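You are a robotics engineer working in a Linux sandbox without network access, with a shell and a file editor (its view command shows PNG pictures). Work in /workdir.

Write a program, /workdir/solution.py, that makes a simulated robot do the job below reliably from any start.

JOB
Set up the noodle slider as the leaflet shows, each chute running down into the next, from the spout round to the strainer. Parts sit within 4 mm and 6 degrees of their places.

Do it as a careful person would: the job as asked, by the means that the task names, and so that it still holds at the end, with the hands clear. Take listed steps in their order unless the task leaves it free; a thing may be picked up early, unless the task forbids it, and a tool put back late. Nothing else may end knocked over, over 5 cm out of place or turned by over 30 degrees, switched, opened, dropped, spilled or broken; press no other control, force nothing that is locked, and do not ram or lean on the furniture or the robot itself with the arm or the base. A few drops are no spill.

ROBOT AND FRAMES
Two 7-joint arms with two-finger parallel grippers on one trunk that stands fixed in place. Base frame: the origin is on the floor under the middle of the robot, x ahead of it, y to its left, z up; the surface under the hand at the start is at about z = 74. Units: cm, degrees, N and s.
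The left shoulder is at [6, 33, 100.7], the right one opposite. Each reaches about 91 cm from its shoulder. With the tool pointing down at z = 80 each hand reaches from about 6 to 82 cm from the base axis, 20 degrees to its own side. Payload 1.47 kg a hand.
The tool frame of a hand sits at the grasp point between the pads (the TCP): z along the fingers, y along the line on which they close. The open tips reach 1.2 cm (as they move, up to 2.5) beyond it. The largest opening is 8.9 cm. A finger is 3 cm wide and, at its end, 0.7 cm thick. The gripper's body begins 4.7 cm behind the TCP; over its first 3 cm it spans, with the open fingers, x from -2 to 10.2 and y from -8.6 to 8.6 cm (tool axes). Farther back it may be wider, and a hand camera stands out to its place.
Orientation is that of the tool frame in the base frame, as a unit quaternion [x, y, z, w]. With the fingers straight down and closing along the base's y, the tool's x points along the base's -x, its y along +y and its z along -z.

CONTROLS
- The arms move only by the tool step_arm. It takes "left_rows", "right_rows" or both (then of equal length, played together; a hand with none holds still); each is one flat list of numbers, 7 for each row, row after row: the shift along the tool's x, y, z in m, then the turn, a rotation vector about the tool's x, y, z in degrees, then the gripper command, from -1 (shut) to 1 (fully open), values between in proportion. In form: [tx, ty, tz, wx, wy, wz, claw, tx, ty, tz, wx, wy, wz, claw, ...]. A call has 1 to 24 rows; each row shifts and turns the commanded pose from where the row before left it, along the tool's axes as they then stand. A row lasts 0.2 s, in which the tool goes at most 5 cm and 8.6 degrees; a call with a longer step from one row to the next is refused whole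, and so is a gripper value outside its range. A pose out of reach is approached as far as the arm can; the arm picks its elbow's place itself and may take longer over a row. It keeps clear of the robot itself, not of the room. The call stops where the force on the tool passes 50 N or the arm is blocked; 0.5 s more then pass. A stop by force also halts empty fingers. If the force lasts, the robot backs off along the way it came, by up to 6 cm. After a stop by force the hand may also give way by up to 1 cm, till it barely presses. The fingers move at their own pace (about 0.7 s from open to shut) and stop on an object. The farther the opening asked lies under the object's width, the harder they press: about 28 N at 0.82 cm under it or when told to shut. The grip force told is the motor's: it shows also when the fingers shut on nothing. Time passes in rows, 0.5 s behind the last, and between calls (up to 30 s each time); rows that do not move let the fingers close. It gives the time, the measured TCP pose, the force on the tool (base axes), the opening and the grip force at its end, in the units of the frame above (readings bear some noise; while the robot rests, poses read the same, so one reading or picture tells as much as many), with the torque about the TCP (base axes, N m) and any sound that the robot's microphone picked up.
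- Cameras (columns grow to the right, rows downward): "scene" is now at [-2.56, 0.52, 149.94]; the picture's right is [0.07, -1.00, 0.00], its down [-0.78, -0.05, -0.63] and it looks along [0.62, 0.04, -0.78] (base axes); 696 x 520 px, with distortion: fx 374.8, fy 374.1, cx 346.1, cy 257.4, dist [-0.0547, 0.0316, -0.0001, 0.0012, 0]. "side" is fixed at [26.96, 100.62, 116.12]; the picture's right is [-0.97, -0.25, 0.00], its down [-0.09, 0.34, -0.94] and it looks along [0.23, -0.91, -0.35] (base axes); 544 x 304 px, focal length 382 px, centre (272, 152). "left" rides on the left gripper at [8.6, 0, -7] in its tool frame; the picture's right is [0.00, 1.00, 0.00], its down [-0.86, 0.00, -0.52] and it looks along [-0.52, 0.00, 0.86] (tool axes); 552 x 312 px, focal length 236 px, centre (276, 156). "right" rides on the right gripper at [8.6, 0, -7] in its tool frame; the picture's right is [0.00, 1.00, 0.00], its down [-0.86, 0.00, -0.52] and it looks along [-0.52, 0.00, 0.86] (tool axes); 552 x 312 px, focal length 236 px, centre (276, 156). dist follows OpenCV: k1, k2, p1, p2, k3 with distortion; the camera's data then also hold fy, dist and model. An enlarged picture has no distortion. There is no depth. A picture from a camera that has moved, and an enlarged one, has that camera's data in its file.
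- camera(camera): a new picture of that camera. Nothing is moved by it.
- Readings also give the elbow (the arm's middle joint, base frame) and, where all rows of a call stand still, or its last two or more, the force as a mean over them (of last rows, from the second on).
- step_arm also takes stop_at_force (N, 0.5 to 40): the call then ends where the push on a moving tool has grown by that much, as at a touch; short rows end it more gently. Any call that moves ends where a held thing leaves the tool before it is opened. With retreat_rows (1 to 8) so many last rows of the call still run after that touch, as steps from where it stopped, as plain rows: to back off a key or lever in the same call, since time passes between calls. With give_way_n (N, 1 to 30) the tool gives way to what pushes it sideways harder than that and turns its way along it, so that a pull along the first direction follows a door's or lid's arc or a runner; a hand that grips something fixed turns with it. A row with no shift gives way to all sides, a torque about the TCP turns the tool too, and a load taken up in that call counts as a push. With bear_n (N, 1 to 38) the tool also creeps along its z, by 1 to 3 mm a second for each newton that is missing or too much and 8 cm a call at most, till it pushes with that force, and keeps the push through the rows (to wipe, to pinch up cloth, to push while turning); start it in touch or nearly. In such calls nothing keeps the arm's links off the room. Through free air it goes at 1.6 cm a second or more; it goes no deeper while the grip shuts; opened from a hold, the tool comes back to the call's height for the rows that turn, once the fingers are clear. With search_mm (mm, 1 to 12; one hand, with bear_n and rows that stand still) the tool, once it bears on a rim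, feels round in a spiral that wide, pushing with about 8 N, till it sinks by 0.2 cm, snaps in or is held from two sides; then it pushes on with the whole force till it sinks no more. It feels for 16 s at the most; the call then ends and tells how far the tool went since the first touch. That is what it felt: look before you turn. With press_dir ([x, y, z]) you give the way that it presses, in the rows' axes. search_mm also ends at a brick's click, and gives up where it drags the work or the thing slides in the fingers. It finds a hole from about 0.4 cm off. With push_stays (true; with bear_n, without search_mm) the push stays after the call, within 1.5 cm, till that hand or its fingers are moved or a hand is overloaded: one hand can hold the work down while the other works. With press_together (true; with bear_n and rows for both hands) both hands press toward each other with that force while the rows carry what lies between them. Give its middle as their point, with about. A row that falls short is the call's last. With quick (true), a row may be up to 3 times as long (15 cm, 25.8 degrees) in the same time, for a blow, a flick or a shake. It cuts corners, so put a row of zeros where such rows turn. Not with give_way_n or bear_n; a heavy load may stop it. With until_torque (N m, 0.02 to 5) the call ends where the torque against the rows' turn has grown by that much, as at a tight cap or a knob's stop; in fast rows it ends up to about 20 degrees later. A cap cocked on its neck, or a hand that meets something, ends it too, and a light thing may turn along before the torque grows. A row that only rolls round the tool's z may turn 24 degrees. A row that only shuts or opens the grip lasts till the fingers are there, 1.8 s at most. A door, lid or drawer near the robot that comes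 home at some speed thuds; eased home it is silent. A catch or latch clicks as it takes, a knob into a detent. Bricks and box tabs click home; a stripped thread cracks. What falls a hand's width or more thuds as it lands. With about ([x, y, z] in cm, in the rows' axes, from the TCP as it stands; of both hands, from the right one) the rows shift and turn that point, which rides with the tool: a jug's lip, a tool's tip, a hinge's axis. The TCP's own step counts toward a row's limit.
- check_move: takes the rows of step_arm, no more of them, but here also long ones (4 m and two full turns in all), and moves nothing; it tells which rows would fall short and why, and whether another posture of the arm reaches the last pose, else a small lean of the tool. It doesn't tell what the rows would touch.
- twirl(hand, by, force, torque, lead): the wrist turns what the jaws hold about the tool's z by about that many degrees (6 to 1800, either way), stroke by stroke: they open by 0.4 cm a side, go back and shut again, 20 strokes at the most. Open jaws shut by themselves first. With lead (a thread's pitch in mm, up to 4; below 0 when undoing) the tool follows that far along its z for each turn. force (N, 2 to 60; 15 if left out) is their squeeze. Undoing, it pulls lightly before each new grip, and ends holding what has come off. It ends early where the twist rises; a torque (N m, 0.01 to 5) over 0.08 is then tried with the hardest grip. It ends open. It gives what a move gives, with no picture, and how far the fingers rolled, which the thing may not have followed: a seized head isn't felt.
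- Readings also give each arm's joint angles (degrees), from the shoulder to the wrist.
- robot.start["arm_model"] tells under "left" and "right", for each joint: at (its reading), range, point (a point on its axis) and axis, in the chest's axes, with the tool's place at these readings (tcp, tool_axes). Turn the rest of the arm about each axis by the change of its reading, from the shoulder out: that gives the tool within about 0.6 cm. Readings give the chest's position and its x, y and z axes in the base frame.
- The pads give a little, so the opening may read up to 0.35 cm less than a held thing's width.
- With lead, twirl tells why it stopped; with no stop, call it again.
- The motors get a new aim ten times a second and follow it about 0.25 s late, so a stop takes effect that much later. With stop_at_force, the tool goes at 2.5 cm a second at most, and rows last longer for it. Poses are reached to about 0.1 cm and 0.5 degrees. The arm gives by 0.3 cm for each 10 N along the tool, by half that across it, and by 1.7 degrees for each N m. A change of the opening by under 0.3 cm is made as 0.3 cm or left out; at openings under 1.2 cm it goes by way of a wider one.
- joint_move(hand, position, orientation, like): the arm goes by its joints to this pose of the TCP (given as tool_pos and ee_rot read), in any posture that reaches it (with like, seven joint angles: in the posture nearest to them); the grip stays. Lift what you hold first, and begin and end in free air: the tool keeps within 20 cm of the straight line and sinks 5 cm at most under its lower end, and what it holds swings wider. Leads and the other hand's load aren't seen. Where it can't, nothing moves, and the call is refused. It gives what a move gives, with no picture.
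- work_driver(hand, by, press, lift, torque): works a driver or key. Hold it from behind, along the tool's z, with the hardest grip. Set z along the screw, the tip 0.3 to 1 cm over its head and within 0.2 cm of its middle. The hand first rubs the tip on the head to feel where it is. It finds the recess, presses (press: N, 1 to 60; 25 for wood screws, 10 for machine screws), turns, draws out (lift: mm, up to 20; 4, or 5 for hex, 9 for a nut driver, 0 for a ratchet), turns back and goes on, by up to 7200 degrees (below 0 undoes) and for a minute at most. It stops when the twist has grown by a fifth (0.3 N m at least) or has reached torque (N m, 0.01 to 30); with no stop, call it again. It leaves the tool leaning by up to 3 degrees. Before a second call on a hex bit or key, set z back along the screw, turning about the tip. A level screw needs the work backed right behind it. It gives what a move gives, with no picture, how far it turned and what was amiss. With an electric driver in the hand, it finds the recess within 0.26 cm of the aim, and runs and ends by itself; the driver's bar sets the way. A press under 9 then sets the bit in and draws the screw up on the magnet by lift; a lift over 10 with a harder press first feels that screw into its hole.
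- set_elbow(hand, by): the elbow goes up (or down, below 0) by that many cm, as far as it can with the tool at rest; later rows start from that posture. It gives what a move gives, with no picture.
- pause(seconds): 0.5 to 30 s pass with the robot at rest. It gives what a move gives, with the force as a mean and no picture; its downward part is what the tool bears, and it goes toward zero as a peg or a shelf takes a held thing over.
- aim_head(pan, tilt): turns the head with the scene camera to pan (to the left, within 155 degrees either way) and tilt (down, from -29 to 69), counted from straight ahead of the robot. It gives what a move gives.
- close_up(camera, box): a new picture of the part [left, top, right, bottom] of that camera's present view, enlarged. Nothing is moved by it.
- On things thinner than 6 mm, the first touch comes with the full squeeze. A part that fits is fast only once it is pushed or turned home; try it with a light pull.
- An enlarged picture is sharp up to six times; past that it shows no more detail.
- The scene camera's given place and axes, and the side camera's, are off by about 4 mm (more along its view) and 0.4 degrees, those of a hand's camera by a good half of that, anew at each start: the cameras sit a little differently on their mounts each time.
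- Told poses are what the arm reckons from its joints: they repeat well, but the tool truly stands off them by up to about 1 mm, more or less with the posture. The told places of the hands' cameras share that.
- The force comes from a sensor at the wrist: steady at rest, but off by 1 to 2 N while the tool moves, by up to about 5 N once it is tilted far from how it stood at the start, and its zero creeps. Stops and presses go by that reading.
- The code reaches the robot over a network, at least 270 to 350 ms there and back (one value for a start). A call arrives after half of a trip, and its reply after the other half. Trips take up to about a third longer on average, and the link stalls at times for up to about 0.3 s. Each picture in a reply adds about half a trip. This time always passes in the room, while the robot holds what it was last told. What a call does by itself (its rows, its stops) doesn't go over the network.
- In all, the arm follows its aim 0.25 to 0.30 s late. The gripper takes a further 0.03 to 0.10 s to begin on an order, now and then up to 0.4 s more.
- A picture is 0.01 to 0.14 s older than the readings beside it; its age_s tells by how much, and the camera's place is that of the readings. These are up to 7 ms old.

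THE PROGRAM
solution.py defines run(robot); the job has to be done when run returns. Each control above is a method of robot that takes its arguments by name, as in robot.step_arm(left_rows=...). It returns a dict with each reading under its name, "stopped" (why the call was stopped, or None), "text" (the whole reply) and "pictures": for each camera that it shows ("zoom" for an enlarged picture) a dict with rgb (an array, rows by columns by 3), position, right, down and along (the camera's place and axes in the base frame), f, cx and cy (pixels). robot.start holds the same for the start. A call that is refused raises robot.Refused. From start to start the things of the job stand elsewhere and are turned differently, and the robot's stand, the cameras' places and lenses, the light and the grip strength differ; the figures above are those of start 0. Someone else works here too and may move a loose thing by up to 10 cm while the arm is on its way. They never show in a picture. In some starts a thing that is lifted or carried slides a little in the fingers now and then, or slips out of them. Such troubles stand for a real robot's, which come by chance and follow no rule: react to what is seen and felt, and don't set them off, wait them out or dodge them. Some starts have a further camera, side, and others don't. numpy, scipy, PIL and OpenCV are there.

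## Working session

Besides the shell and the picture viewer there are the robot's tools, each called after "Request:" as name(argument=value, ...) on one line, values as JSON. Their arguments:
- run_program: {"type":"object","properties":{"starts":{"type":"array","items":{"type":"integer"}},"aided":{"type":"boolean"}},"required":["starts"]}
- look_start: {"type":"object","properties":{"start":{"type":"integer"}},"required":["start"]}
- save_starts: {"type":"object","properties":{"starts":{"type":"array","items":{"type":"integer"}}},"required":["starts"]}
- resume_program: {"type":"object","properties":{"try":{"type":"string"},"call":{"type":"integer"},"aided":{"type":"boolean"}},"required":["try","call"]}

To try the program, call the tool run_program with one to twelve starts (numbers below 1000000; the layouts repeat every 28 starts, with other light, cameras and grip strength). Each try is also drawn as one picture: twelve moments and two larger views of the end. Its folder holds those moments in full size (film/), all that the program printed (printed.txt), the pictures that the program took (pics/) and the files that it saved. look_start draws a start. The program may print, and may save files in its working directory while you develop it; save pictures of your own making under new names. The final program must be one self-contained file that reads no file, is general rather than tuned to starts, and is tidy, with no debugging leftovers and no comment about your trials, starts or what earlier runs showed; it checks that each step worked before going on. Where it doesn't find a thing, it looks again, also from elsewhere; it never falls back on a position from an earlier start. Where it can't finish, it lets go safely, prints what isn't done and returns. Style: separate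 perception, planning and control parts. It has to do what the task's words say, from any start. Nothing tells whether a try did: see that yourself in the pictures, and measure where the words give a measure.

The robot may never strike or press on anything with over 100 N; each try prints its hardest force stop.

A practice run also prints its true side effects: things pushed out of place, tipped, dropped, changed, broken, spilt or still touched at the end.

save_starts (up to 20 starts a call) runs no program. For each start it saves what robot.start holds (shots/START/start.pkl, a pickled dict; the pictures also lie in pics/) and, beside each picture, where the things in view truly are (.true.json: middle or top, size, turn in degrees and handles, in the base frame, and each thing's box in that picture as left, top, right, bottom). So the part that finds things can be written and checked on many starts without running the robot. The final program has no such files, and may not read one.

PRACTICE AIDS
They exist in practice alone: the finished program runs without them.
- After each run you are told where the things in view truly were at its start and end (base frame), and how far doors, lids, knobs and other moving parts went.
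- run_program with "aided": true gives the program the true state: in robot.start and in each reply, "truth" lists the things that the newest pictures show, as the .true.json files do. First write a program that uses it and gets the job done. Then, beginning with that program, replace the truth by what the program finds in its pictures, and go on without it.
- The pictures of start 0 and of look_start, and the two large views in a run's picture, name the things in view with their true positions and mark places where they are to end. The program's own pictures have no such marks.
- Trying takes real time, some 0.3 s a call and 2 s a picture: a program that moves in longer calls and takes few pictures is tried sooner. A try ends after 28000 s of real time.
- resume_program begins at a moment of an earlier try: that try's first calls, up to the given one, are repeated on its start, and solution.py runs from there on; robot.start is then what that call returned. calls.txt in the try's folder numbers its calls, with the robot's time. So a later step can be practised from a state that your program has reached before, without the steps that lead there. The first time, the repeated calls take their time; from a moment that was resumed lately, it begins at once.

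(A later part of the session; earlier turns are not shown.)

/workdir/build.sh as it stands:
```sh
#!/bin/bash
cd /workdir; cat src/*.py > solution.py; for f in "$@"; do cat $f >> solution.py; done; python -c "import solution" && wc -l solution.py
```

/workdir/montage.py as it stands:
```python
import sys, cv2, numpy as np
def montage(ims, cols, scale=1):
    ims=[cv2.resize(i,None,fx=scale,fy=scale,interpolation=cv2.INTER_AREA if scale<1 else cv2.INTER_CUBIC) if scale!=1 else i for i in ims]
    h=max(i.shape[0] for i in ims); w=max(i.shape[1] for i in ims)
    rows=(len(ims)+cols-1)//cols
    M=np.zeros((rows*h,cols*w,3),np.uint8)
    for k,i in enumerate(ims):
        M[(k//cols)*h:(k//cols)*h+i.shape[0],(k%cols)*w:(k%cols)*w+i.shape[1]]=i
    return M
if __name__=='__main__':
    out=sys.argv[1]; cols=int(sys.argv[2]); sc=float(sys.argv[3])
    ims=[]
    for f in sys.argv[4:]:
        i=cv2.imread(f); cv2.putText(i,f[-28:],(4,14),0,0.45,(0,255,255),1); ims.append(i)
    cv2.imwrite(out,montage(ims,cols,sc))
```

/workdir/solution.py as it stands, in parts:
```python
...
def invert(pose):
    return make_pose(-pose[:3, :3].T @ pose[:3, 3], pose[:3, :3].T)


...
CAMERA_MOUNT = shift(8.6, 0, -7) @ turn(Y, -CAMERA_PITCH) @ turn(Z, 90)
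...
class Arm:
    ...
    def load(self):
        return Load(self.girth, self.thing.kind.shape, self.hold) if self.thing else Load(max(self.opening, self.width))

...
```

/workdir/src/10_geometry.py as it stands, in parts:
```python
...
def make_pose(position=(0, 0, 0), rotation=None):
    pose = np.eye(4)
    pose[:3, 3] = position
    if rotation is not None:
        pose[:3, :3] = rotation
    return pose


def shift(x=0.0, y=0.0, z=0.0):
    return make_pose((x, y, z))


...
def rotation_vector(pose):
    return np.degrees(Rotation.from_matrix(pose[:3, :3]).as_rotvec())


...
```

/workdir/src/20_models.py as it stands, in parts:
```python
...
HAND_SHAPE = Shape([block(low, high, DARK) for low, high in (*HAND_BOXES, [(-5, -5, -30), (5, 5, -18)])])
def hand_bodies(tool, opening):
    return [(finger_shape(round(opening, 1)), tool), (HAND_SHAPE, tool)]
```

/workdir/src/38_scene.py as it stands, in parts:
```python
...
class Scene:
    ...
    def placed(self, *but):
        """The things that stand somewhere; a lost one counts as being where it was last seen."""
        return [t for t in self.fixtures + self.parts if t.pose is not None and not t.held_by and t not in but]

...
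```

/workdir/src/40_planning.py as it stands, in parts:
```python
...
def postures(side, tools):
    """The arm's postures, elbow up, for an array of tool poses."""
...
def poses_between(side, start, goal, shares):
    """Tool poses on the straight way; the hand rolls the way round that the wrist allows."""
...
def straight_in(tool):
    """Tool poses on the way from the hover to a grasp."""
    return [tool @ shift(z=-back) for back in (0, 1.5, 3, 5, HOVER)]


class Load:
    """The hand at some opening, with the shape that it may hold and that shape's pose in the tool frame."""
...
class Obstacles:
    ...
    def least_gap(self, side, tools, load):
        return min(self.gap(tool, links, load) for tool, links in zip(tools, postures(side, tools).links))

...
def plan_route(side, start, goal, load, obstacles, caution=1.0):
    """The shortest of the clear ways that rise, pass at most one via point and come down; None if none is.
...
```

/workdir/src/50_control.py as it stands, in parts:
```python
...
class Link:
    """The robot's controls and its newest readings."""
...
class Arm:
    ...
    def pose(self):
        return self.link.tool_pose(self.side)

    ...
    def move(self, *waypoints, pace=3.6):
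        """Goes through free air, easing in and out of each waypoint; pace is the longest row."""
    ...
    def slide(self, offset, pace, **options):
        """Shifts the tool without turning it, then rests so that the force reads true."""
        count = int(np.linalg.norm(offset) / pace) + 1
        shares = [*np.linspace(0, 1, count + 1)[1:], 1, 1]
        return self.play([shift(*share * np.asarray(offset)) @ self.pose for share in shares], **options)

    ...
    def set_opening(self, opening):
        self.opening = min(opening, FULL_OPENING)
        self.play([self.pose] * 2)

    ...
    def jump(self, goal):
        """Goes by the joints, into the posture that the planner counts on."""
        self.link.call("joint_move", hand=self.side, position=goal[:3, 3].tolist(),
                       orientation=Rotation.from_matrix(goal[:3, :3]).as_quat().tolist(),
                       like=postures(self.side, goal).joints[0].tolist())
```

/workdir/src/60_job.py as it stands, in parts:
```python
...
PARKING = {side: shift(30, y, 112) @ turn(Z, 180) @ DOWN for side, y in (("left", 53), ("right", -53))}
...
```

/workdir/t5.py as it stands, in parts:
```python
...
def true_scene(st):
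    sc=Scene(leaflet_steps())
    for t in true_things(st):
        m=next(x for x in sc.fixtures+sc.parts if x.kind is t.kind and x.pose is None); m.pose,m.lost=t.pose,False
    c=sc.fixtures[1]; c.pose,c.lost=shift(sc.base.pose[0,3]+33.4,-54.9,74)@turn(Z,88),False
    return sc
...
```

```bash
cd /workdir && grep -n "fell\|short" runs/024_start4/calls.txt | head; tail -n +1 runs/024_start4/calls.txt | sed -n '1000,1100p' | cut -c1-200
```

```text
1000 1794.2 s step_arm
1001 1798.6 s step_arm
1002 1798.9 s close_up
1003 1802.8 s step_arm
1004 1806.2 s step_arm
1005 1807.5 s set_elbow
1006 1807.8 s close_up
1007 1811.5 s step_arm
1008 1815.0 s step_arm
1009 1815.3 s close_up
1010 1822.2 s step_arm
1011 1824.3 s set_elbow
1012 1830.3 s step_arm
1013 1833.8 s step_arm
1014 1835.6 s set_elbow
1015 1835.9 s close_up
1016 1837.9 s step_arm
1017 1838.2 s close_up
1018 1842.0 s step_arm
1019 1845.4 s step_arm
1020 1846.8 s set_elbow
1021 1850.9 s step_arm
1022 1855.0 s step_arm
1023 1855.3 s close_up
1024 1855.8 s close_up
1025 1861.4 s step_arm
1026 1865.2 s step_arm
1027 1865.5 s close_up
1028 1866.0 s close_up
1029 1867.9 s step_arm
1030 1870.3 s step_arm
1031 1870.6 s close_up
1032 1871.1 s close_up
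1033 1878.2 s step_arm
1034 1882.8 s step_arm
1035 1884.6 s set_elbow
1036 1884.9 s close_up
1037 1885.4 s close_up
1038 1889.8 s step_arm
1039 1893.6 s step_arm
1040 1894.0 s close_up
1041 1894.5 s close_up
1042 1895.8 s step_arm
1043 1899.4 s step_arm
1044 1899.7 s close_up
1045 1900.2 s close_up
1046 1901.5 s step_arm
1047 1903.1 s step_arm
1048 1904.5 s step_arm
1049 1907.4 s step_arm
1050 1908.8 s step_arm
1051 1910.2 s step_arm
1052 1911.4 s step_arm
1053 1913.7 s step_arm
1054 1914.0 s close_up
1055 1914.5 s close_up
1056 1915.5 s close_up
1057 1915.9 s close_up
1058 1920.8 s step_arm
1059 1921.2 s close_up
1060 1921.6 s close_up
1061 1924.5 s step_arm
1062 1925.6 s step_arm
1063 1928.2 s step_arm
1064 1931.0 s step_arm
1065 1932.5 s step_arm
1066 1934.5 s step_arm
1067 1936.0 s set_elbow
1068 1939.5 s step_arm
1069 1941.1 s set_elbow
1070 1946.8 s step_arm
1071 1952.3 s step_arm
1072 1953.9 s set_elbow
1073 1955.2 s aim_head
1074 1955.5 s close_up
1075 1956.0 s close_up
1076 1956.5 s close_up
1077 1957.0 s close_up
1078 1958.7 s aim_head
1079 1959.0 s close_up
1080 1959.5 s close_up
1081 1960.0 s close_up
1082 1960.5 s close_up
1083 1967.8 s step_arm
1084 1969.8 s set_elbow
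1085 1970.1 s close_up
1086 1973.8 s step_arm
1087 1977.2 s step_arm
1088 1978.8 s set_elbow
1089 1979.1 s close_up
1090 1983.0 s step_arm
1091 1986.4 s step_arm
1092 1987.7 s set_elbow
1093 1988.0 s close_up
1094 1994.0 s step_arm
1095 1998.2 s step_arm
1096 2002.6 s step_arm
1097 2004.5 s set_elbow
1098 2004.8 s close_up
1099 2008.5 s step_arm
1100 2011.9 s step_arm
```

```bash
cd /workdir && cat > tmp/x_short.py <<'EOF'

np.set_printoptions(precision=1, suppress=True, linewidth=200)
def run(robot):
    link = Link(robot)
    R, L = Arm(link, "right"), Arm(link, "left")
    R.opening = 3.0; L.opening = 0
    def show(tag):
        r = link.readings
        print(tag, "R", r["right_tool_pos"], r["right_joint angles"], r["right_elbow"], "L", r["left_tool_pos"], r["left_joint angles"], r["left_elbow"])
    show("start")
    print(R.pose, postures("right", R.pose).joints, postures("right", R.pose).strain)
    call = link.call
    def loud(control, **k):
        r = call(control, **k)
        print("   >>", r["text"][:330].replace("\n", " | "))
        return r
    link.call = loud
    obstacles = Obstacles([(HAND_SHAPE, L.pose), *L.bodies], 74)
    route = plan_route("right", R.pose, PARKING["right"], R.load, obstacles)
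    print([p[:3, 3] for p in route])
    try:
        R.move(*route)
    except Trouble as t:
        print(t)
    show("after")
    try:
        R.move(shift(0, -8, 4) @ R.pose)
    except Trouble as t:
        print(t)
    show("after2")
    try:
        R.jump(PARKING["right"])
    except Trouble as t:
        print(t)
    show("after3")
EOF
./build.sh tmp/x_short.py
```

```text
2155 solution.py
```

Request:
resume_program(try="024_start4", call=1049)

```text
start 4: the program ran to its end; ended at 1924 s after 4 calls; force stops 0; side effects: none; picture: runs/025_start4/film.png
truly, at the start (base frame, cm): shortest pillar middle [61.9, 16.0, 76.8], turned 48.0 degrees; noodle chute middle [34.1, -16.6, 76.4], turned 18.0 degrees; short pillar middle [58.5, 42.7, 79.7], turned -91.0 degrees; noodle chute middle [39.1, -30.5, 76.4], turned -101.0 degrees; tall pillar middle [58.1, 26.5, 82.0], turned -91.0 degrees; noodle chute middle [46.5, -24.0, 76.4], turned 88.0 degrees; tallest pillar middle [58.4, 37.3, 84.2], turned -91.0 degrees; noodle chute middle [58.5, -23.2, 76.4], turned -118.0 degrees; water pump middle [43.0, 30.5, 76.0], turned -150.0 degrees; noodle strainer middle [32.6, 52.7, 75.6], turned -179.0 degrees; dipping cup middle [48.3, 46.6, 76.8], turned -20.0 degrees; riser pipe middle [58.7, 48.1, 85.0], turned -91.0 degrees; water spout middle [25.3, 22.3, 76.1], turned -96.0 degrees; slider base middle [45.3, 5.0, 76.6], turned -90.0 degrees; pillar holder middle [58.4, 37.3, 75.0], turned -91.0 degrees; slider leaflet middle [77.2, 8.4, 87.3], turned -93.0 degrees
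truly, at the end (base frame, cm): shortest pillar middle [39.0, -0.5, 77.5], turned 90.0 degrees; noodle chute middle [30.3, -1.0, 75.7], turned 102.0 degrees; short pillar middle [60.8, -5.6, 75.1], turned -10.0 degrees; noodle chute middle [39.1, -30.5, 76.4], turned -101.0 degrees; tall pillar middle [53.0, 2.5, 82.0], turned -90.0 degrees; noodle chute middle [63.1, 11.1, 75.7], turned 133.0 degrees; tallest pillar middle [44.5, 8.0, 84.2], turned -90.0 degrees; noodle chute middle [66.6, -26.4, 75.4], turned -106.0 degrees; water pump middle [39.0, 15.6, 78.0], turned -180.0 degrees; noodle strainer middle [39.0, 8.1, 77.6], turned 172.0 degrees; dipping cup middle [51.0, 15.6, 78.8], turned -13.0 degrees; riser pipe middle [58.7, 48.1, 85.0], turned -91.0 degrees; water spout middle [25.3, 22.3, 76.1], turned -96.0 degrees; pillar holder middle [58.4, 37.3, 75.0], turned -91.0 degrees; slider base middle [45.4, 5.0, 76.6], turned -90.0 degrees; slider leaflet middle [77.8, 8.6, 87.3], turned -91.0 degrees
start R [64.65, 11.31, 110.18] [24.8, 31.3, 29.1, 71.4, -57.3, 56.9, -29.5] [22.29, -22.6, 123.42] L [44.24, 34.73, 90.94] [-148.1, -37.4, 124.1, 96.9, 31.7, 112.1, 66.6] [25.39, 26.09, 122.19]
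[[ -0.1   0.7   0.7  64.7]
 [  1.    0.1   0.   11.3]
 [ -0.1   0.7  -0.7 110.2]
 [  0.    0.    0.    1. ]] [[ 44.1  28.4   0.   72.9 -40.3  49.5 -35.6]] [0.]
[array([ 30., -53., 112.])]
   >> clock: 1915.5 | left_tool_pos: [44.23, 34.7, 90.94] | left_ee_rot: [0.584, 0.703, -0.384, -0.133] | left_contact_force: [-1.9, 1.1, 0.4] | left_moment: [-0.09, -0.19, 0.19] | left_grip_width: 0.0 | left_grasp_force: 22.4 | left_joint angles: [-148.1, -37.4, 124.1, 96.9, 31.8, 112.1, 66.6] | left_elbow: [25.4, 25.99, 122.19] | right_tool_pos: [47.
   >> clock: 1920.3 | left_tool_pos: [44.24, 34.69, 90.94] | left_ee_rot: [0.584, 0.703, -0.384, -0.133] | left_contact_force: [-1.8, 1.1, 0.2] | left_moment: [-0.09, -0.17, 0.18] | left_grip_width: 0.0 | left_grasp_force: 22.3 | left_joint angles: [-148.1, -37.4, 124.0, 96.9, 31.8, 112.1, 66.6] | left_elbow: [25.4, 25.99, 122.19] | right_tool_pos: [29
after R [29.97, -53.0, 111.89] [-18.9, -32.2, -14.3, 120.2, -7.5, 91.2, -31.4] [-5.12, -30.6, 128.2] L [44.24, 34.69, 90.94] [-148.1, -37.4, 124.0, 96.9, 31.8, 112.1, 66.6] [25.4, 25.99, 122.19]
   >> clock: 1921.9 | left_tool_pos: [44.24, 34.69, 90.94] | left_ee_rot: [0.584, 0.703, -0.384, -0.133] | left_contact_force: [-1.8, 1.1, 0.5] | left_moment: [-0.09, -0.19, 0.18] | left_grip_width: 0.0 | left_grasp_force: 22.8 | left_joint angles: [-148.1, -37.4, 124.0, 96.9, 31.8, 112.1, 66.6] | left_elbow: [25.4, 25.99, 122.19] | right_tool_pos: [29
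after2 R [29.83, -60.98, 115.9] [-19.5, -20.5, -22.8, 103.8, -7.7, 95.3, -41.9] [-0.09, -33.03, 129.8] L [44.24, 34.69, 90.94] [-148.1, -37.4, 124.0, 96.9, 31.8, 112.1, 66.6] [25.4, 25.99, 122.19]
   >> clock: 1923.5 | left_tool_pos: [44.23, 34.71, 90.95] | left_ee_rot: [0.584, 0.703, -0.384, -0.133] | left_contact_force: [-1.8, 1.1, 0.4] | left_moment: [-0.09, -0.18, 0.17] | left_grip_width: 0.0 | left_grasp_force: 22.5 | left_joint angles: [-148.1, -37.4, 124.0, 96.9, 31.8, 112.1, 66.5] | left_elbow: [25.4, 25.99, 122.19] | right_tool_pos: [29
after3 R [29.93, -52.96, 112.04] [-39.8, -31.0, 0.0, 120.2, 0.1, 90.8, -40.0] [-2.09, -26.19, 128.51] L [44.23, 34.71, 90.95] [-148.1, -37.4, 124.0, 96.9, 31.8, 112.1, 66.5] [25.4, 25.99, 122.19]
```

```bash
cd /workdir && cat dev.py | head -60; cat t5.py | head -50; cat py
```

```text
import glob,json,pickle,time,os
for _f in sorted(glob.glob('/workdir/src/*.py')):
    if os.path.basename(_f)<os.environ.get('UPTO','99'): exec(compile(open(_f).read(),_f,'exec'))
from montage import montage
np.set_printoptions(precision=2,suppress=True,linewidth=200)
def load(f): return pickle.load(open(f,'rb'))
def undist(p):
    if 'dist' not in p: return p
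    K=np.array([[p['f'],0,p['cx']-.5],[0,p['fy'],p['cy']-.5],[0,0,1]]); K2=K.copy(); K2[1,1]=p['f']
    return {**p,'rgb':cv2.undistort(p['rgb'],K,np.array(p['dist']),None,K2)}
def mkview(p,corr=np.eye(4)):
    if isinstance(p,str): p=load(p)
    p=undist(p); return View(p,camera_pose(p)@corr,table_tone(p['rgb'],TABLE_TONE))
def overlay(v,bodies,others=(),scale=1.0,text=''):
    im=cv2.resize(np.ascontiguousarray(v.rgb[:,:,::-1].clip(0,255).astype(np.uint8)),None,fx=scale,fy=scale,interpolation=cv2.INTER_CUBIC)
    for S,T in bodies:
        pts=visible_edges(v,S,T,others)[0]
        for u in v.project(apply(T,pts)): cv2.circle(im,tuple(np.round(((u+.5)*scale-.5)*8).astype(int).tolist()),4,(255,0,255),-1,cv2.LINE_AA,3)
    cv2.putText(im,text,(4,14),0,.45,(0,255,255),1)
    return im
def truth(st):
    d={}
    for f in glob.glob(f'/workdir/shots/{st}/pics/*.true.json'):
        for t in json.load(open(f))['things']: d[(t['name'],tuple(t['centre']))]=t
    return list(d.values())
def tpose(t,S):
    return shift(t['centre'][0],t['centre'][1],t['foot_top_z'][0])@turn(Z,t['yaw'])@shift(-S.centre[0],-S.centre[1])
KINDS={'shortest pillar':PILLARS[0],'short pillar':PILLARS[1],'tall pillar':PILLARS[2],'tallest pillar':PILLARS[3],'noodle chute':CHUTE,'water pump':PUMP,'noodle strainer':STRAINER,'dipping cup':CUP,'riser pipe':RISER,'water spout':SPOUT,'slider base':BASE,'pillar holder':HOLDER,'slider leaflet':LEAFLET}
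def true_things(st): return [Thing(t['name'],KINDS[t['name']],tpose(t,KINDS[t['name']].shape)) for t in truth(st)]
def run_views(d):
    out={}
    for e in load(f'runs/{d}/log.pkl'):
        if e[0]=='view':
            _,n,cam,f,mid,pose,tone,err=e
            v=View({'rgb':cv2.imread(f'runs/{d}/v{n:03d}.png')[:,:,::-1],'f':f,'cx':mid[0]+.5,'cy':mid[1]+.5},pose,tone); v.camera=cam; v.error=err; out[n]=v
    return out
SH={"base": BASE, "holder": HOLDER, "leaflet": LEAFLET, "carton": CARTON, "riser": RISER, "cup": CUP, "strainer": STRAINER, "pump": PUMP, "chute": CHUTE, "spout": SPOUT, **{f"p{k}": p for k, p in enumerate(PILLARS)}}
def shp(n): return SH[n].shape if isinstance(n,str) else finger_shape(n)
def run_fits(d): return [e[1] for e in load(f'runs/{d}/log.pkl') if e[0]=='fit']
def unpack(r,V):
    vs=[V[n] for n in r['views']]
    for v,s in zip(vs,r['screens']): v.screens=[(shp(n),p) for n,p in s]
    return vs,shp(r['shape']),[(shp(n),p) for n,p in r['others']]
from dev import *
import sys
def true_scene(st):
    sc=Scene(leaflet_steps())
    for t in true_things(st):
        m=next(x for x in sc.fixtures+sc.parts if x.kind is t.kind and x.pose is None); m.pose,m.lost=t.pose,False
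    c=sc.fixtures[1]; c.pose,c.lost=shift(sc.base.pose[0,3]+33.4,-54.9,74)@turn(Z,88),False
    return sc
def fakejob(sc):
    j=Job.__new__(Job); j.scene=sc; j.failed=[]; j.plan=None; return j
def slant(T): return 180-tilt_of(T)
if __name__=='__main__':
  for st in map(int,sys.argv[1:]):
    sc=true_scene(st); job=fakejob(sc); line=[]; t0=time.time()
    for step in sc.steps:
        parts=rank_parts(sc,step); job.plan=None
        if not parts:
            p=next(x for x in sc.parts if x.kind is step.kind and x.step is None); p.pose,p.step,p.lost=sc.base.pose@step.place,step,False; line.append('-'); continue
        try: pl=job.make_plan(parts,step)
        except Trouble: line.append('NONE'); p=parts[0]; p.pose,p.step=sc.base.pose@step.place,step; continue
        tk,se=pl.taking,pl.setting; ob=job.obstacles()
        seat=apply(sc.place_of(step),(0,0,step.kind.entry/2)); car=sc.carrier_of(step); cs=apply(car.pose,car.kind.shape.corners); lm=cs[np.linalg.norm(cs-seat,axis=1)<3.8]
        gl=plan_glances(se.side,se.above,1.5,lm,ob,[t.body for t in sc.placed() if np.linalg.norm(t.centre-seat)<22])
        r=len(gl)==2 and plan_route(se.side,PARKING[se.side],gl[0],Load(1.5),ob) and plan_route(se.side,gl[0],gl[1],Load(1.5),ob) and plan_route(tk.side,gl[1] if tk.side==se.side else PARKING[tk.side],tk.tool@shift(z=-HOVER),Load(tk.room[1]),ob)
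        line.append('%s%s%.1f/%.0f%s%s'%(tk.side[0],'' if tk.side==se.side else '>',pl.cost,slant(se.tool),'' if tk.room[1]-tk.grasp.width>2 else 'n','' if r else 'NOROUTE%d'%len(gl)))
        tk.thing.pose,tk.thing.step=sc.base.pose@step.place,step
    print(st,*line,'t%.0f'%(time.time()-t0),flush=True)
#!/bin/bash
cd /workdir; PYTHONPATH=/workdir:$PYTHONPATH exec python "$@"
```

```bash
cd /workdir && ./build.sh && cat > tmp/p1.py <<'EOF'
import pickle, numpy as np
from solution import *
np.set_printoptions(precision=3, suppress=True, linewidth=200)
log = pickle.load(open("runs/024_start4/log.pkl","rb"))
for e in log:
    if e[0]=="view" and e[1] in (261,262,263,264,265,266,267,268,269,270,271,272):
        tool = e[5] @ invert(CAMERA_MOUNT @ e[7])
        print(e[1], e[2], tool[:3,3], Rotation.from_matrix(tool[:3,:3]).as_quat(), tool[:3,2], postures(e[2], tool).joints, postures(e[2], tool).links[0].round(0).tolist())
EOF
./py tmp/p1.py
```

```text
2120 solution.py
261 right [39.855 32.083 86.163] [0.261 0.88  0.287 0.275] [ 0.633  0.362 -0.684] [[ 65.815  41.124   0.     88.385 -70.408  27.113 -22.565]] [[16.0, -12.0, 119.0], [28.0, 17.0, 104.0], [24.0, 23.0, 103.0]]
262 right [39.856 32.072 86.127] [0.26  0.88  0.287 0.275] [ 0.633  0.361 -0.684] [[ 65.816  41.151   0.     88.388 -70.432  27.124 -22.562]] [[16.0, -12.0, 119.0], [28.0, 17.0, 103.0], [24.0, 23.0, 103.0]]
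263 left [48.817 32.691 91.979] [ 0.585  0.707 -0.371 -0.14 ] [-0.632 -0.361 -0.686] [[ -8.939  31.037   0.     86.512  15.632 106.629  90.243]] [[25.0, 36.0, 123.0], [59.0, 41.0, 114.0], [64.0, 42.0, 109.0]]
264 left [48.817 32.691 91.991] [ 0.585  0.707 -0.371 -0.14 ] [-0.632 -0.361 -0.686] [[ -8.942  31.027   0.     86.508  15.638 106.641  90.235]] [[25.0, 36.0, 123.0], [59.0, 41.0, 114.0], [64.0, 42.0, 109.0]]
265 left [44.211 30.241 87.2  ] [ 0.578  0.711 -0.377 -0.138] [-0.632 -0.376 -0.678] [[ -7.118  25.449   0.    103.783  17.193  95.329  89.167]] [[23.0, 35.0, 125.0], [54.0, 39.0, 109.0], [60.0, 40.0, 104.0]]
266 left [44.221 30.242 87.21 ] [ 0.578  0.711 -0.377 -0.138] [-0.632 -0.375 -0.678] [[ -7.117  25.452   0.    103.759  17.193  95.342  89.171]] [[23.0, 35.0, 125.0], [54.0, 39.0, 109.0], [60.0, 40.0, 104.0]]
267 left [44.458 30.102 90.848] [ 0.581  0.71  -0.373 -0.142] [-0.635 -0.364 -0.681] [[ -6.829  22.968   0.    101.012  16.892 100.271  90.828]] [[22.0, 35.0, 126.0], [55.0, 39.0, 113.0], [60.0, 39.0, 108.0]]
268 left [44.458 30.102 90.848] [ 0.58   0.71  -0.373 -0.142] [-0.635 -0.364 -0.681] [[ -6.83   22.971   0.    101.009  16.893 100.273  90.833]] [[22.0, 35.0, 126.0], [55.0, 39.0, 113.0], [60.0, 39.0, 108.0]]
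269 left [44.458 30.102 90.848] [ 0.58   0.71  -0.373 -0.142] [-0.635 -0.364 -0.681] [[ -6.83   22.97    0.    101.011  16.893 100.272  90.83 ]] [[22.0, 35.0, 126.0], [55.0, 39.0, 113.0], [60.0, 39.0, 108.0]]
270 left [44.458 30.102 90.848] [ 0.581  0.71  -0.373 -0.142] [-0.635 -0.364 -0.681] [[ -6.829  22.968   0.    101.012  16.892 100.271  90.828]] [[22.0, 35.0, 126.0], [55.0, 39.0, 113.0], [60.0, 39.0, 108.0]]
271 left [39.324 32.    84.629] [ 0.874  0.483  0.026 -0.047] [-0.     0.106 -0.994] [[  4.631 -14.26   -0.    153.851  -9.212  41.294  69.483]] [[4.0, 33.0, 130.0], [32.0, 31.0, 109.0], [39.0, 29.0, 109.0]]
272 left [39.324 31.999 84.629] [ 0.874  0.483  0.026 -0.047] [-0.     0.106 -0.994] [[  4.629 -14.263  -0.    153.854  -9.207  41.289  69.477]] [[4.0, 33.0, 130.0], [32.0, 31.0, 109.0], [39.0, 29.0, 109.0]]
```

```bash
cd /workdir && cat > tmp/p2.py <<'EOF'
from t5 import *
R=make_pose([39.856,32.072,86.127],Rotation.from_quat([0.26,0.88,0.287,0.275]).as_matrix())
L=make_pose([44.221,30.242,87.21],Rotation.from_quat([0.578,0.711,-0.377,-0.138]).as_matrix())
for st in range(14):
    sc=true_scene(st); ob=Obstacles([t.body for t in sc.placed()],74)
    print(st, ob.least_gap("right",straight_in(R),Load(3)), ob.least_gap("left",straight_in(L),Load(3)))
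    if st==4:
        ob=Obstacles([t.body for t in sc.placed()]+hand_bodies(L,2.2),74)
        r=plan_route("right",R@shift(z=-7),PARKING["right"],Load(3),ob); print([p[:3,3] for p in r])
EOF
./py tmp/p2.py; ls runs/024_start4/film
```

```text
0 3.0 3.0
1 3.0 0.0
2 3.0 0.7411527904142206
3 3.0 0.0
4 3.0 0.0
[array([ 30., -53., 112.])]
5 3.0 3.0
6 3.0 0.0
7 3.0 0.0
8 3.0 0.0
9 3.0 2.82003338987258
10 3.0 -0.14882381394928057
11 3.0 3.0
12 3.0 2.3030327106186643
13 3.0 3.0
00_0s.png
01_62s.png
02_144s.png
03_222s.png
04_341s.png
05_522s.png
06_763s.png
07_952s.png
08_1179s.png
09_1451s.png
10_1890s.png
11_2228s.png
```

```bash
cd /workdir && cat > tmp/x_short.py <<'EOF'

np.set_printoptions(precision=1, suppress=True, linewidth=200)
def run(robot):
    link = Link(robot)
    R, L = Arm(link, "right"), Arm(link, "left")
    def show(tag):
        r = link.readings
        print(tag, "R", r["right_tool_pos"], r["right_joint angles"], r["right_elbow"], "L", r["left_tool_pos"], r["left_joint angles"], r["left_elbow"])
    for arm in (R, L):
        arm.slide(max(107 - arm.pose[2, 3], 0) * Z, pace=3)
        arm.jump(PARKING[arm.side])
    R.set_opening(3); L.set_opening(2.2)
    Rp = make_pose([39.856,32.072,86.127],Rotation.from_quat([0.26,0.88,0.287,0.275]).as_matrix()) @ shift(z=-7)
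    Lp = make_pose([44.221,30.242,87.21],Rotation.from_quat([0.578,0.711,-0.377,-0.138]).as_matrix())
    def jm(arm, goal, like):
        link.call("joint_move", hand=arm.side, position=goal[:3, 3].tolist(), orientation=Rotation.from_matrix(goal[:3, :3]).as_quat().tolist(), like=like)
    call = link.call
    def loud(control, **k):
        r = call(control, **k)
        print("   >>", r["stopped"], [l for l in r["text"].split("\n") if not l.startswith(("left_", "right_", "chest", "head"))])
        return r
    link.call = loud
    jm(R, shift(z=12) @ Rp, [-87, -32, 151, 101, -49, 20, -32]); R.move(Rp)
    jm(L, shift(z=12) @ Lp @ shift(z=-7), [-156, -40, 134, 85, 33, 115, 75]); L.move(Lp @ shift(z=-7), Lp)
    show("start")
    obstacles = Obstacles([(HAND_SHAPE, L.pose), *L.bodies], 74)
    route = plan_route("right", R.pose, PARKING["right"], R.load, obstacles)
    print([p[:3, 3] for p in route])
    for k in range(2):
        try:
            R.move(*route)
        except Trouble as t:
            print(t)
        show("after")
    try:
        R.jump(PARKING["right"])
    except Trouble as t:
        print(t)
    show("after3")
EOF
./build.sh tmp/x_short.py
```

```text
2159 solution.py
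```

Request:
run_program(starts=[0], aided=true)

```text
start 0: the program crashed; ended at 21 s after 9 calls; force stops 0; side effects: none; picture: runs/026_start0/film.png
truly, at the start (base frame, cm): shortest pillar middle [55.2, 44.8, 76.8], turned -165.0 degrees; noodle chute middle [34.5, -12.0, 76.4], turned 83.0 degrees; short pillar middle [64.3, 37.5, 79.7], turned -98.0 degrees; noodle chute middle [40.3, -30.0, 76.4], turned -123.0 degrees; tall pillar middle [62.2, 21.5, 82.0], turned -98.0 degrees; noodle chute middle [52.7, -25.5, 76.4], turned 93.0 degrees; tallest pillar middle [63.6, 32.2, 84.2], turned -98.0 degrees; noodle chute middle [68.7, -17.2, 76.4], turned -95.0 degrees; water pump middle [41.1, 25.1, 76.0], turned -110.0 degrees; noodle strainer middle [52.9, 52.9, 75.6], turned -105.0 degrees; dipping cup middle [52.3, 25.0, 76.8], turned 96.0 degrees; riser pipe middle [65.0, 42.9, 85.0], turned -98.0 degrees; water spout middle [36.3, 35.9, 76.1], turned -113.0 degrees; slider base middle [50.3, 0.0, 76.6], turned -90.0 degrees; pillar holder middle [63.6, 32.2, 75.0], turned -98.0 degrees
truly, at the end (base frame, cm): shortest pillar middle [55.2, 44.8, 76.8], turned -165.0 degrees; noodle chute middle [34.5, -12.0, 76.4], turned 83.0 degrees; short pillar middle [64.3, 37.5, 79.7], turned -98.0 degrees; noodle chute middle [40.3, -30.0, 76.4], turned -123.0 degrees; tall pillar middle [62.2, 21.5, 82.0], turned -98.0 degrees; noodle chute middle [52.7, -25.5, 76.4], turned 93.0 degrees; tallest pillar middle [63.6, 32.2, 84.2], turned -98.0 degrees; noodle chute middle [68.7, -17.2, 76.4], turned -95.0 degrees; water pump middle [41.1, 25.1, 76.0], turned -110.0 degrees; noodle strainer middle [52.9, 52.9, 75.6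], turned -105.0 degrees; dipping cup middle [52.3, 25.0, 76.8], turned 96.0 degrees; riser pipe middle [65.0, 42.9, 85.0], turned -98.0 degrees; water spout middle [36.3, 35.9, 76.1], turned -113.0 degrees; pillar holder middle [63.6, 32.2, 75.0], turned -98.0 degrees; slider base middle [50.3, 0.0, 76.6], turned -90.0 degrees
   >> None ['clock: 18.6']
   >> None ['clock: 20.6', "right joints allow a turn about the tool's z of: [220.0, -150.0]"]
Traceback (most recent call last):
  File "solution.py", line 1608, in call
    reply = getattr(self.robot, control)(**arguments)
Refused: it found no way there; nothing moved

The above exception was the direct cause of the following exception:

Traceback (most recent call last):
  File "solution.py", line 2144, in run
    jm(L, shift(z=12) @ Lp @ shift(z=-7), [-156, -40, 134, 85, 33, 115, 75]); L.move(Lp @ shift(z=-7), Lp)
    ~~^^^^^^^^^^^^^^^^^^^^^^^^^^^^^^^^^^^^^^^^^^^^^^^^^^^^^^^^^^^^^^^^^^^^^^
  File "solution.py", line 2136, in jm
    link.call("joint_move", hand=arm.side, position=goal[:3, 3].tolist(), orientation=Rotation.from_matrix(goal[:3, :3]).as_quat().tolist(), like=like)
    ~~~~~~~~~^^^^^^^^^^^^^^^^^^^^^^^^^^^^^^^^^^^^^^^^^^^^^^^^^^^^^^^^^^^^^^^^^^^^^^^^^^^^^^^^^^^^^^^^^^^^^^^^^^^^^^^^^^^^^^^^^^^^^^^^^^^^^^^^^^^^^^^^^^
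  File "solution.py", line 2139, in loud
    r = call(control, **k)
  File "solution.py", line 1610, in call
    raise Trouble(f"{control} was refused: {refusal}") from refusal
<run_path>.Trouble: joint_move was refused: it found no way there; nothing moved
```

```bash
cd /workdir && python - <<'EOF'
s=open('tmp/x_short.py').read()
s=s.replace("""    jm(L, shift(z=12) @ Lp @ shift(z=-7), [-156, -40, 134, 85, 33, 115, 75]); L.move(Lp @ shift(z=-7), Lp)
""","""    try:
        L.move(shift(z=12) @ Lp @ shift(z=-7), Lp @ shift(z=-7), Lp)
    except Trouble as t:
        print(t)
""")
s=s.replace("""        show("after")
""","""        show("after")
    print(call("check_move", right_rows=[0.0, -0.05, 0, 0, 0, 0, 0])["text"])
""")
open('tmp/x_short.py','w').write(s)
EOF
./build.sh tmp/x_short.py
```

```text
2163 solution.py
```

Request:
run_program(starts=[0], aided=true)

```text
start 0: the program ran to its end; ended at 46 s after 15 calls; force stops 0; side effects: none; picture: runs/027_start0/film.png
truly, at the start (base frame, cm): shortest pillar middle [55.2, 44.8, 76.8], turned -165.0 degrees; noodle chute middle [34.5, -12.0, 76.4], turned 83.0 degrees; short pillar middle [64.3, 37.5, 79.7], turned -98.0 degrees; noodle chute middle [40.3, -30.0, 76.4], turned -123.0 degrees; tall pillar middle [62.2, 21.5, 82.0], turned -98.0 degrees; noodle chute middle [52.7, -25.5, 76.4], turned 93.0 degrees; tallest pillar middle [63.6, 32.2, 84.2], turned -98.0 degrees; noodle chute middle [68.7, -17.2, 76.4], turned -95.0 degrees; water pump middle [41.1, 25.1, 76.0], turned -110.0 degrees; noodle strainer middle [52.9, 52.9, 75.6], turned -105.0 degrees; dipping cup middle [52.3, 25.0, 76.8], turned 96.0 degrees; riser pipe middle [65.0, 42.9, 85.0], turned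 -98.0 degrees; water spout middle [36.3, 35.9, 76.1], turned -113.0 degrees; slider base middle [50.3, 0.0, 76.6], turned -90.0 degrees; pillar holder middle [63.6, 32.2, 75.0], turned -98.0 degrees
truly, at the end (base frame, cm): shortest pillar middle [55.2, 44.8, 76.8], turned -165.0 degrees; noodle chute middle [34.5, -12.0, 76.4], turned 83.0 degrees; short pillar middle [64.3, 37.5, 79.7], turned -98.0 degrees; noodle chute middle [40.3, -30.0, 76.4], turned -123.0 degrees; tall pillar middle [62.2, 21.5, 82.0], turned -98.0 degrees; noodle chute middle [52.7, -25.5, 76.4], turned 93.0 degrees; tallest pillar middle [63.6, 32.2, 84.2], turned -98.0 degrees; noodle chute middle [68.7, -17.2, 76.4], turned -95.0 degrees; water pump middle [41.1, 25.1, 76.0], turned -110.0 degrees; noodle strainer middle [52.9, 52.9, 75.6], turned -105.0 degrees; dipping cup middle [52.3, 25.0, 76.8], turned 96.0 degrees; riser pipe middle [65.0, 42.9, 85.0], turned -98.0 degrees; water spout middle [36.3, 35.9, 76.1], turned -113.0 degrees; pillar holder middle [63.6, 32.2, 75.0], turned -98.0 degrees; slider base middle [50.3, 0.0, 76.6], turned -90.0 degrees
   >> None ['clock: 18.6']
   >> None ['clock: 20.6', "right joints allow a turn about the tool's z of: [220.0, -150.0]"]
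   >> None ['clock: 25.4', "left joints allow a turn about the tool's z of: [320.0, -110.0]"]
   >> None ['clock: 30.2', "left joints allow a turn about the tool's z of: [340.0, -80.0]"]
start R [35.48, 29.52, 90.91] [-78.0, -35.3, 140.1, 103.1, -36.0, 15.6, -40.0] [5.1, -12.49, 122.28] L [44.28, 30.23, 87.17] [-26.9, 27.4, 22.8, 103.9, 10.3, 93.4, 95.8] [22.8, 39.21, 124.49]
[array([ 30., -53., 112.])]
   >> None ['clock: 35.5', "right joints allow a turn about the tool's z of: [200.0, -200.0]"]
   >> None ['clock: 40.3', "right joints allow a turn about the tool's z of: [190.0, -200.0]"]
after R [29.92, -52.98, 112.08] [-126.4, 65.5, 138.8, 115.2, -42.1, 116.5, 12.0] [-6.1, -55.17, 116.49] L [44.29, 30.28, 87.2] [-26.9, 27.3, 22.8, 104.0, 10.3, 93.5, 95.7] [22.8, 39.21, 124.49]
   >> None ['clock: 41.3', "right joints allow a turn about the tool's z of: [190.0, -200.0]"]
after R [30.02, -52.95, 111.96] [-126.2, 65.5, 138.4, 115.1, -42.0, 116.4, 12.0] [-6.0, -55.31, 116.39] L [44.28, 30.28, 87.2] [-26.9, 27.3, 22.8, 104.0, 10.3, 93.5, 95.7] [22.8, 39.21, 124.49]
every row is in reach
   >> None ['clock: 45.5']
after3 R [30.0, -53.0, 112.0] [-40.2, -30.9, 0.1, 120.2, 0.3, 90.7, -40.3] [-2.1, -26.21, 128.5] L [44.28, 30.27, 87.2] [-26.9, 27.4, 22.8, 104.0, 10.3, 93.5, 95.7] [22.8, 39.21, 124.49]
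```

```bash
cd /workdir && python - <<'EOF'
s=open('tmp/x_short.py').read()
i=s.index("    obstacles = Obstacles")
s=s[:i]+'''
    def rows_of(arm, poses):
        return [float(v) for a, b in zip([arm.pose, *poses], poses) for step in [invert(a) @ b] for v in (*step[:3, 3] / 100, *rotation_vector(step), 0)]
    for name, goal in [("up15", shift(z=15) @ Rp), ("up28", shift(z=28) @ Rp), ("in", shift(-10, 0, 10) @ Rp), ("at left", shift(8, 0, 8) @ Rp)]:
        r = call("check_move", right_rows=rows_of(R, list(poses_between("right", R.pose, goal, np.linspace(0, 1, 7)[1:]))))
        print(name, "CHECK", r["text"], {k: v for k, v in r.items() if k != "text"})
        try:
            R.move(goal)
        except Trouble as t:
            print(t)
        show(name)
        try:
            R.move(Rp)
        except Trouble as t:
            print(t)
'''
open('tmp/x_short.py','w').write(s)
EOF
./build.sh tmp/x_short.py
```

```text
2163 solution.py
```

Request:
run_program(starts=[0], aided=true)

```text
start 0: the program ran to its end; ended at 49 s after 22 calls; force stops 0; side effects: none; picture: runs/028_start0/film.png
truly, at the start (base frame, cm): shortest pillar middle [55.2, 44.8, 76.8], turned -165.0 degrees; noodle chute middle [34.5, -12.0, 76.4], turned 83.0 degrees; short pillar middle [64.3, 37.5, 79.7], turned -98.0 degrees; noodle chute middle [40.3, -30.0, 76.4], turned -123.0 degrees; tall pillar middle [62.2, 21.5, 82.0], turned -98.0 degrees; noodle chute middle [52.7, -25.5, 76.4], turned 93.0 degrees; tallest pillar middle [63.6, 32.2, 84.2], turned -98.0 degrees; noodle chute middle [68.7, -17.2, 76.4], turned -95.0 degrees; water pump middle [41.1, 25.1, 76.0], turned -110.0 degrees; noodle strainer middle [52.9, 52.9, 75.6], turned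 -105.0 degrees; dipping cup middle [52.3, 25.0, 76.8], turned 96.0 degrees; riser pipe middle [65.0, 42.9, 85.0], turned -98.0 degrees; water spout middle [36.3, 35.9, 76.1], turned -113.0 degrees; slider base middle [50.3, 0.0, 76.6], turned -90.0 degrees; pillar holder middle [63.6, 32.2, 75.0], turned -98.0 degrees
truly, at the end (base frame, cm): shortest pillar middle [55.2, 44.8, 76.8], turned -165.0 degrees; noodle chute middle [34.5, -12.0, 76.4], turned 83.0 degrees; short pillar middle [64.3, 37.5, 79.7], turned -98.0 degrees; noodle chute middle [40.3, -30.0, 76.4], turned -123.0 degrees; tall pillar middle [62.2, 21.5, 82.0], turned -98.0 degrees; noodle chute middle [52.7, -25.5, 76.4], turned 93.0 degrees; tallest pillar middle [63.6, 32.2, 84.2], turned -98.0 degrees; noodle chute middle [68.7, -17.2, 76.4], turned -95.0 degrees; water pump middle [41.1, 25.1, 76.0], turned -110.0 degrees; noodle strainer middle [52.9, 52.9, 75.6], turned -105.0 degrees; dipping cup middle [52.3, 25.0, 76.8], turned 96.0 degrees; riser pipe middle [65.0, 42.9, 85.0], turned -98.0 degrees; water spout middle [36.3, 35.9, 76.1], turned -113.0 degrees; pillar holder middle [63.6, 32.2, 75.0], turned -98.0 degrees; slider base middle [50.3, 0.0, 76.6], turned -90.0 degrees
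row is in reach {'stopped': None, 'every row is in reach': '', 'truth': [{'name': 'shortest pillar', 'centre': [55.2, 44.8, 76.8], 'size': [2.2, 2.2, 5.6], 'yaw': -165.0, 'tilt': 0, 'foot_top_z': [74.0, 79.6]}, {'name': 'noodle chute', 'centre': [34.5, -12.0, 76.4], 'size': [15.4, 4.2, 4.8], 'yaw': 83.0, 'tilt': 0, 'foot_top_z': [74.0, 78.8]}, {'name': 'short pillar', 'centre': [64.3, 37.5, 79.7], 'size': [2.2, 2.2, 10.1], 'yaw': -98.0, 'tilt': 0, 'foot_top_z': [74.7, 84.8]}, {'name': 'noodle chute', 'centre': [40.3, -30.0, 76.4], 'size': [15.4, 4.2, 4.8], 'yaw': -123.0, 'tilt': 0, 'foot_top_z': [74.0, 78.8]}, {'name': 'tall pillar', 'centre': [62.2, 21.5, 82.0], 'size': [2.2, 2.2, 14.6], 'yaw': -98.0, 'tilt': 0, 'foot_top_z': [74.7, 89.3]}, {'name': 'noodle chute', 'centre': [52.7, -25.5, 76.4], 'size': [15.4, 4.2, 4.8], 'yaw': 93.0, 'tilt': 0, 'foot_top_z': [74.0, 78.8]}, {'name': 'tallest pillar', 'centre': [63.6, 32.2, 84.2], 'size': [2.2, 2.2, 19.1], 'yaw': -98.0, 'tilt': 0, 'foot_top_z': [74.7, 93.8]}, {'name': 'noodle chute', 'centre': [68.7, -17.2, 76.4], 'size': [15.4, 4.2, 4.8], 'yaw': -95.0, 'tilt': 0, 'foot_top_z': [74.0, 78.8]}, {'name': 'water pump', 'centre': [41.1, 25.1, 76.0], 'size': [4.4, 4.4, 4.0], 'yaw': -110.0, 'tilt': 0, 'foot_top_z': [74.0, 78.0]}, {'name': 'noodle strainer', 'centre': [52.9, 52.9, 75.6], 'size': [5.6, 5.3, 3.2], 'yaw': -105.0, 'tilt': 0, 'foot_top_z': [74.0, 77.2]}, {'name': 'dipping cup', 'centre': [52.3, 25.0, 76.8], 'size': [5.6, 5.3, 5.5], 'yaw': 96.0, 'tilt': 0, 'foot_top_z': [74.0, 79.5]}, {'name': 'riser pipe', 'centre': [65.0, 42.9, 85.0], 'size': [1.9, 1.9, 20.6], 'yaw': -98.0, 'tilt': 0, 'foot_top_z': [74.7, 95.3]}, {'name': 'water spout', 'centre': [36.3, 35.9, 76.1], 'size': [9.6, 2.2, 4.1], 'yaw': -113.0, 'tilt': 0,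 'foot_top_z': [74.0, 78.1]}, {'name': 'pillar holder', 'centre': [63.6, 32.2, 75.0], 'size': [26.0, 7.2, 2.0], 'yaw': -98.0, 'tilt': 0, 'foot_top_z': [74.0, 76.0]}, {'name': 'slider base', 'centre': [50.3, 0.0, 76.6], 'size': [30.0, 21.3, 5.2], 'yaw': -90.0, 'tilt': 0, 'foot_top_z': [74.0, 79.2]}], 'pictures': {}}
   >> None ['clock: 47.0', "right joints allow a turn about the tool's z of: [290.0, -130.0]"]
at left R [43.4, 29.48, 98.86] [-93.1, -31.3, 149.7, 93.0, -28.9, 22.0, -57.9] [9.71, -14.12, 123.39] L [44.34, 30.26, 87.13] [-25.5, 27.0, 21.0, 104.1, 11.0, 93.3, 95.2] [22.8, 38.91, 124.59]
   >> None ['clock: 48.8', "right joints allow a turn about the tool's z of: [210.0, -150.0]"]
```

```bash
cd /workdir && sed -e "s/'truth': .*//" runs/028_start0/printed.txt | cut -c1-330
```

```text
   >> None ['clock: 18.6']
   >> None ['clock: 20.6', "right joints allow a turn about the tool's z of: [220.0, -150.0]"]
   >> None ['clock: 25.4', "left joints allow a turn about the tool's z of: [320.0, -110.0]"]
   >> None ['clock: 30.2', "left joints allow a turn about the tool's z of: [340.0, -80.0]"]
start R [35.46, 29.6, 90.85] [-78.1, -35.4, 140.2, 102.9, -36.5, 15.7, -39.5] [5.1, -12.49, 122.18] L [44.3, 30.25, 87.09] [-25.5, 27.0, 21.1, 104.2, 11.0, 93.2, 95.2] [22.8, 38.91, 124.59]
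up15 CHECK every row is in reach {'stopped': None, 'every row is in reach': '', 
   >> None ['clock: 32.8', "right joints allow a turn about the tool's z of: [250.0, -130.0]"]
up15 R [35.36, 29.49, 105.95] [-79.5, -21.8, 144.6, 94.9, -30.6, 33.6, -55.1] [6.3, -17.79, 126.3] L [44.33, 30.26, 87.13] [-25.5, 27.0, 21.1, 104.1, 11.0, 93.3, 95.3] [22.8, 38.91, 124.59]
   >> None ['clock: 35.0', "right joints allow a turn about the tool's z of: [210.0, -150.0]"]
up28 CHECK right hand would fall short: row 6 (row 6: the arm would meet the other arm; short by 0.6 cm and 0.0 degrees; no clear posture reaches the last pose from here; it does with the tool turned by [5.0, 10.0, 10.0] degrees about the base axes) {'stopped': None, 'right hand would fall short': 'row 6 (row 6: the arm would me
   >> None ['clock: 38.7', 'right hand out of reach, approached as far as the arm can: row 13 (row 13: the arm would meet the other arm; short by 0.4 cm and 0.0 degrees)', "right joints allow a turn about the tool's z of: [0.0, -110.0]"]
up28 R [35.5, 29.44, 118.37] [-83.0, -20.2, 148.0, 76.9, -23.1, 50.5, -67.7] [7.0, -18.51, 126.7] L [44.34, 30.26, 87.13] [-25.5, 27.0, 21.0, 104.1, 11.0, 93.3, 95.3] [22.8, 38.91, 124.59]
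   >> None ['clock: 41.9', "right joints allow a turn about the tool's z of: [210.0, -150.0]"]
in CHECK right hand would fall short: row 2, 3, 4, 5, 6 (row 2: the arm would meet the other arm; short by 2.1 cm and 0.0 degrees; no clear posture reaches the last pose from here) {'stopped': None, 'right hand would fall short': 'row 2, 3, 4, 5, 6 (row 2: the arm would meet the other arm; short by 2.1 cm and 0.0 degrees; no cle
   >> None ['clock: 43.6', 'right hand out of reach, approached as far as the arm can: row 3 (row 3: the arm would meet the other arm; short by 2.9 cm and 0.0 degrees)', "right joints allow a turn about the tool's z of: [10.0, -40.0]"]
the right arm stopped: it fell short
in R [33.56, 29.56, 92.81] [-75.0, -32.3, 139.4, 103.8, -36.2, 19.0, -40.2] [4.39, -13.7, 123.32] L [44.34, 30.26, 87.12] [-25.5, 27.0, 21.0, 104.1, 11.0, 93.3, 95.2] [22.8, 38.91, 124.59]
   >> None ['clock: 44.9', "right joints allow a turn about the tool's z of: [210.0, -150.0]"]
at left CHECK every row is in reach {'stopped': None, 'every row is in reach': '', 
   >> None ['clock: 47.0', "right joints allow a turn about the tool's z of: [290.0, -130.0]"]
at left R [43.4, 29.48, 98.86] [-93.1, -31.3, 149.7, 93.0, -28.9, 22.0, -57.9] [9.71, -14.12, 123.39] L [44.34, 30.26, 87.13] [-25.5, 27.0, 21.0, 104.1, 11.0, 93.3, 95.2] [22.8, 38.91, 124.59]
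   >> None ['clock: 48.8', "right joints allow a turn about the tool's z of: [210.0, -150.0]"]
```

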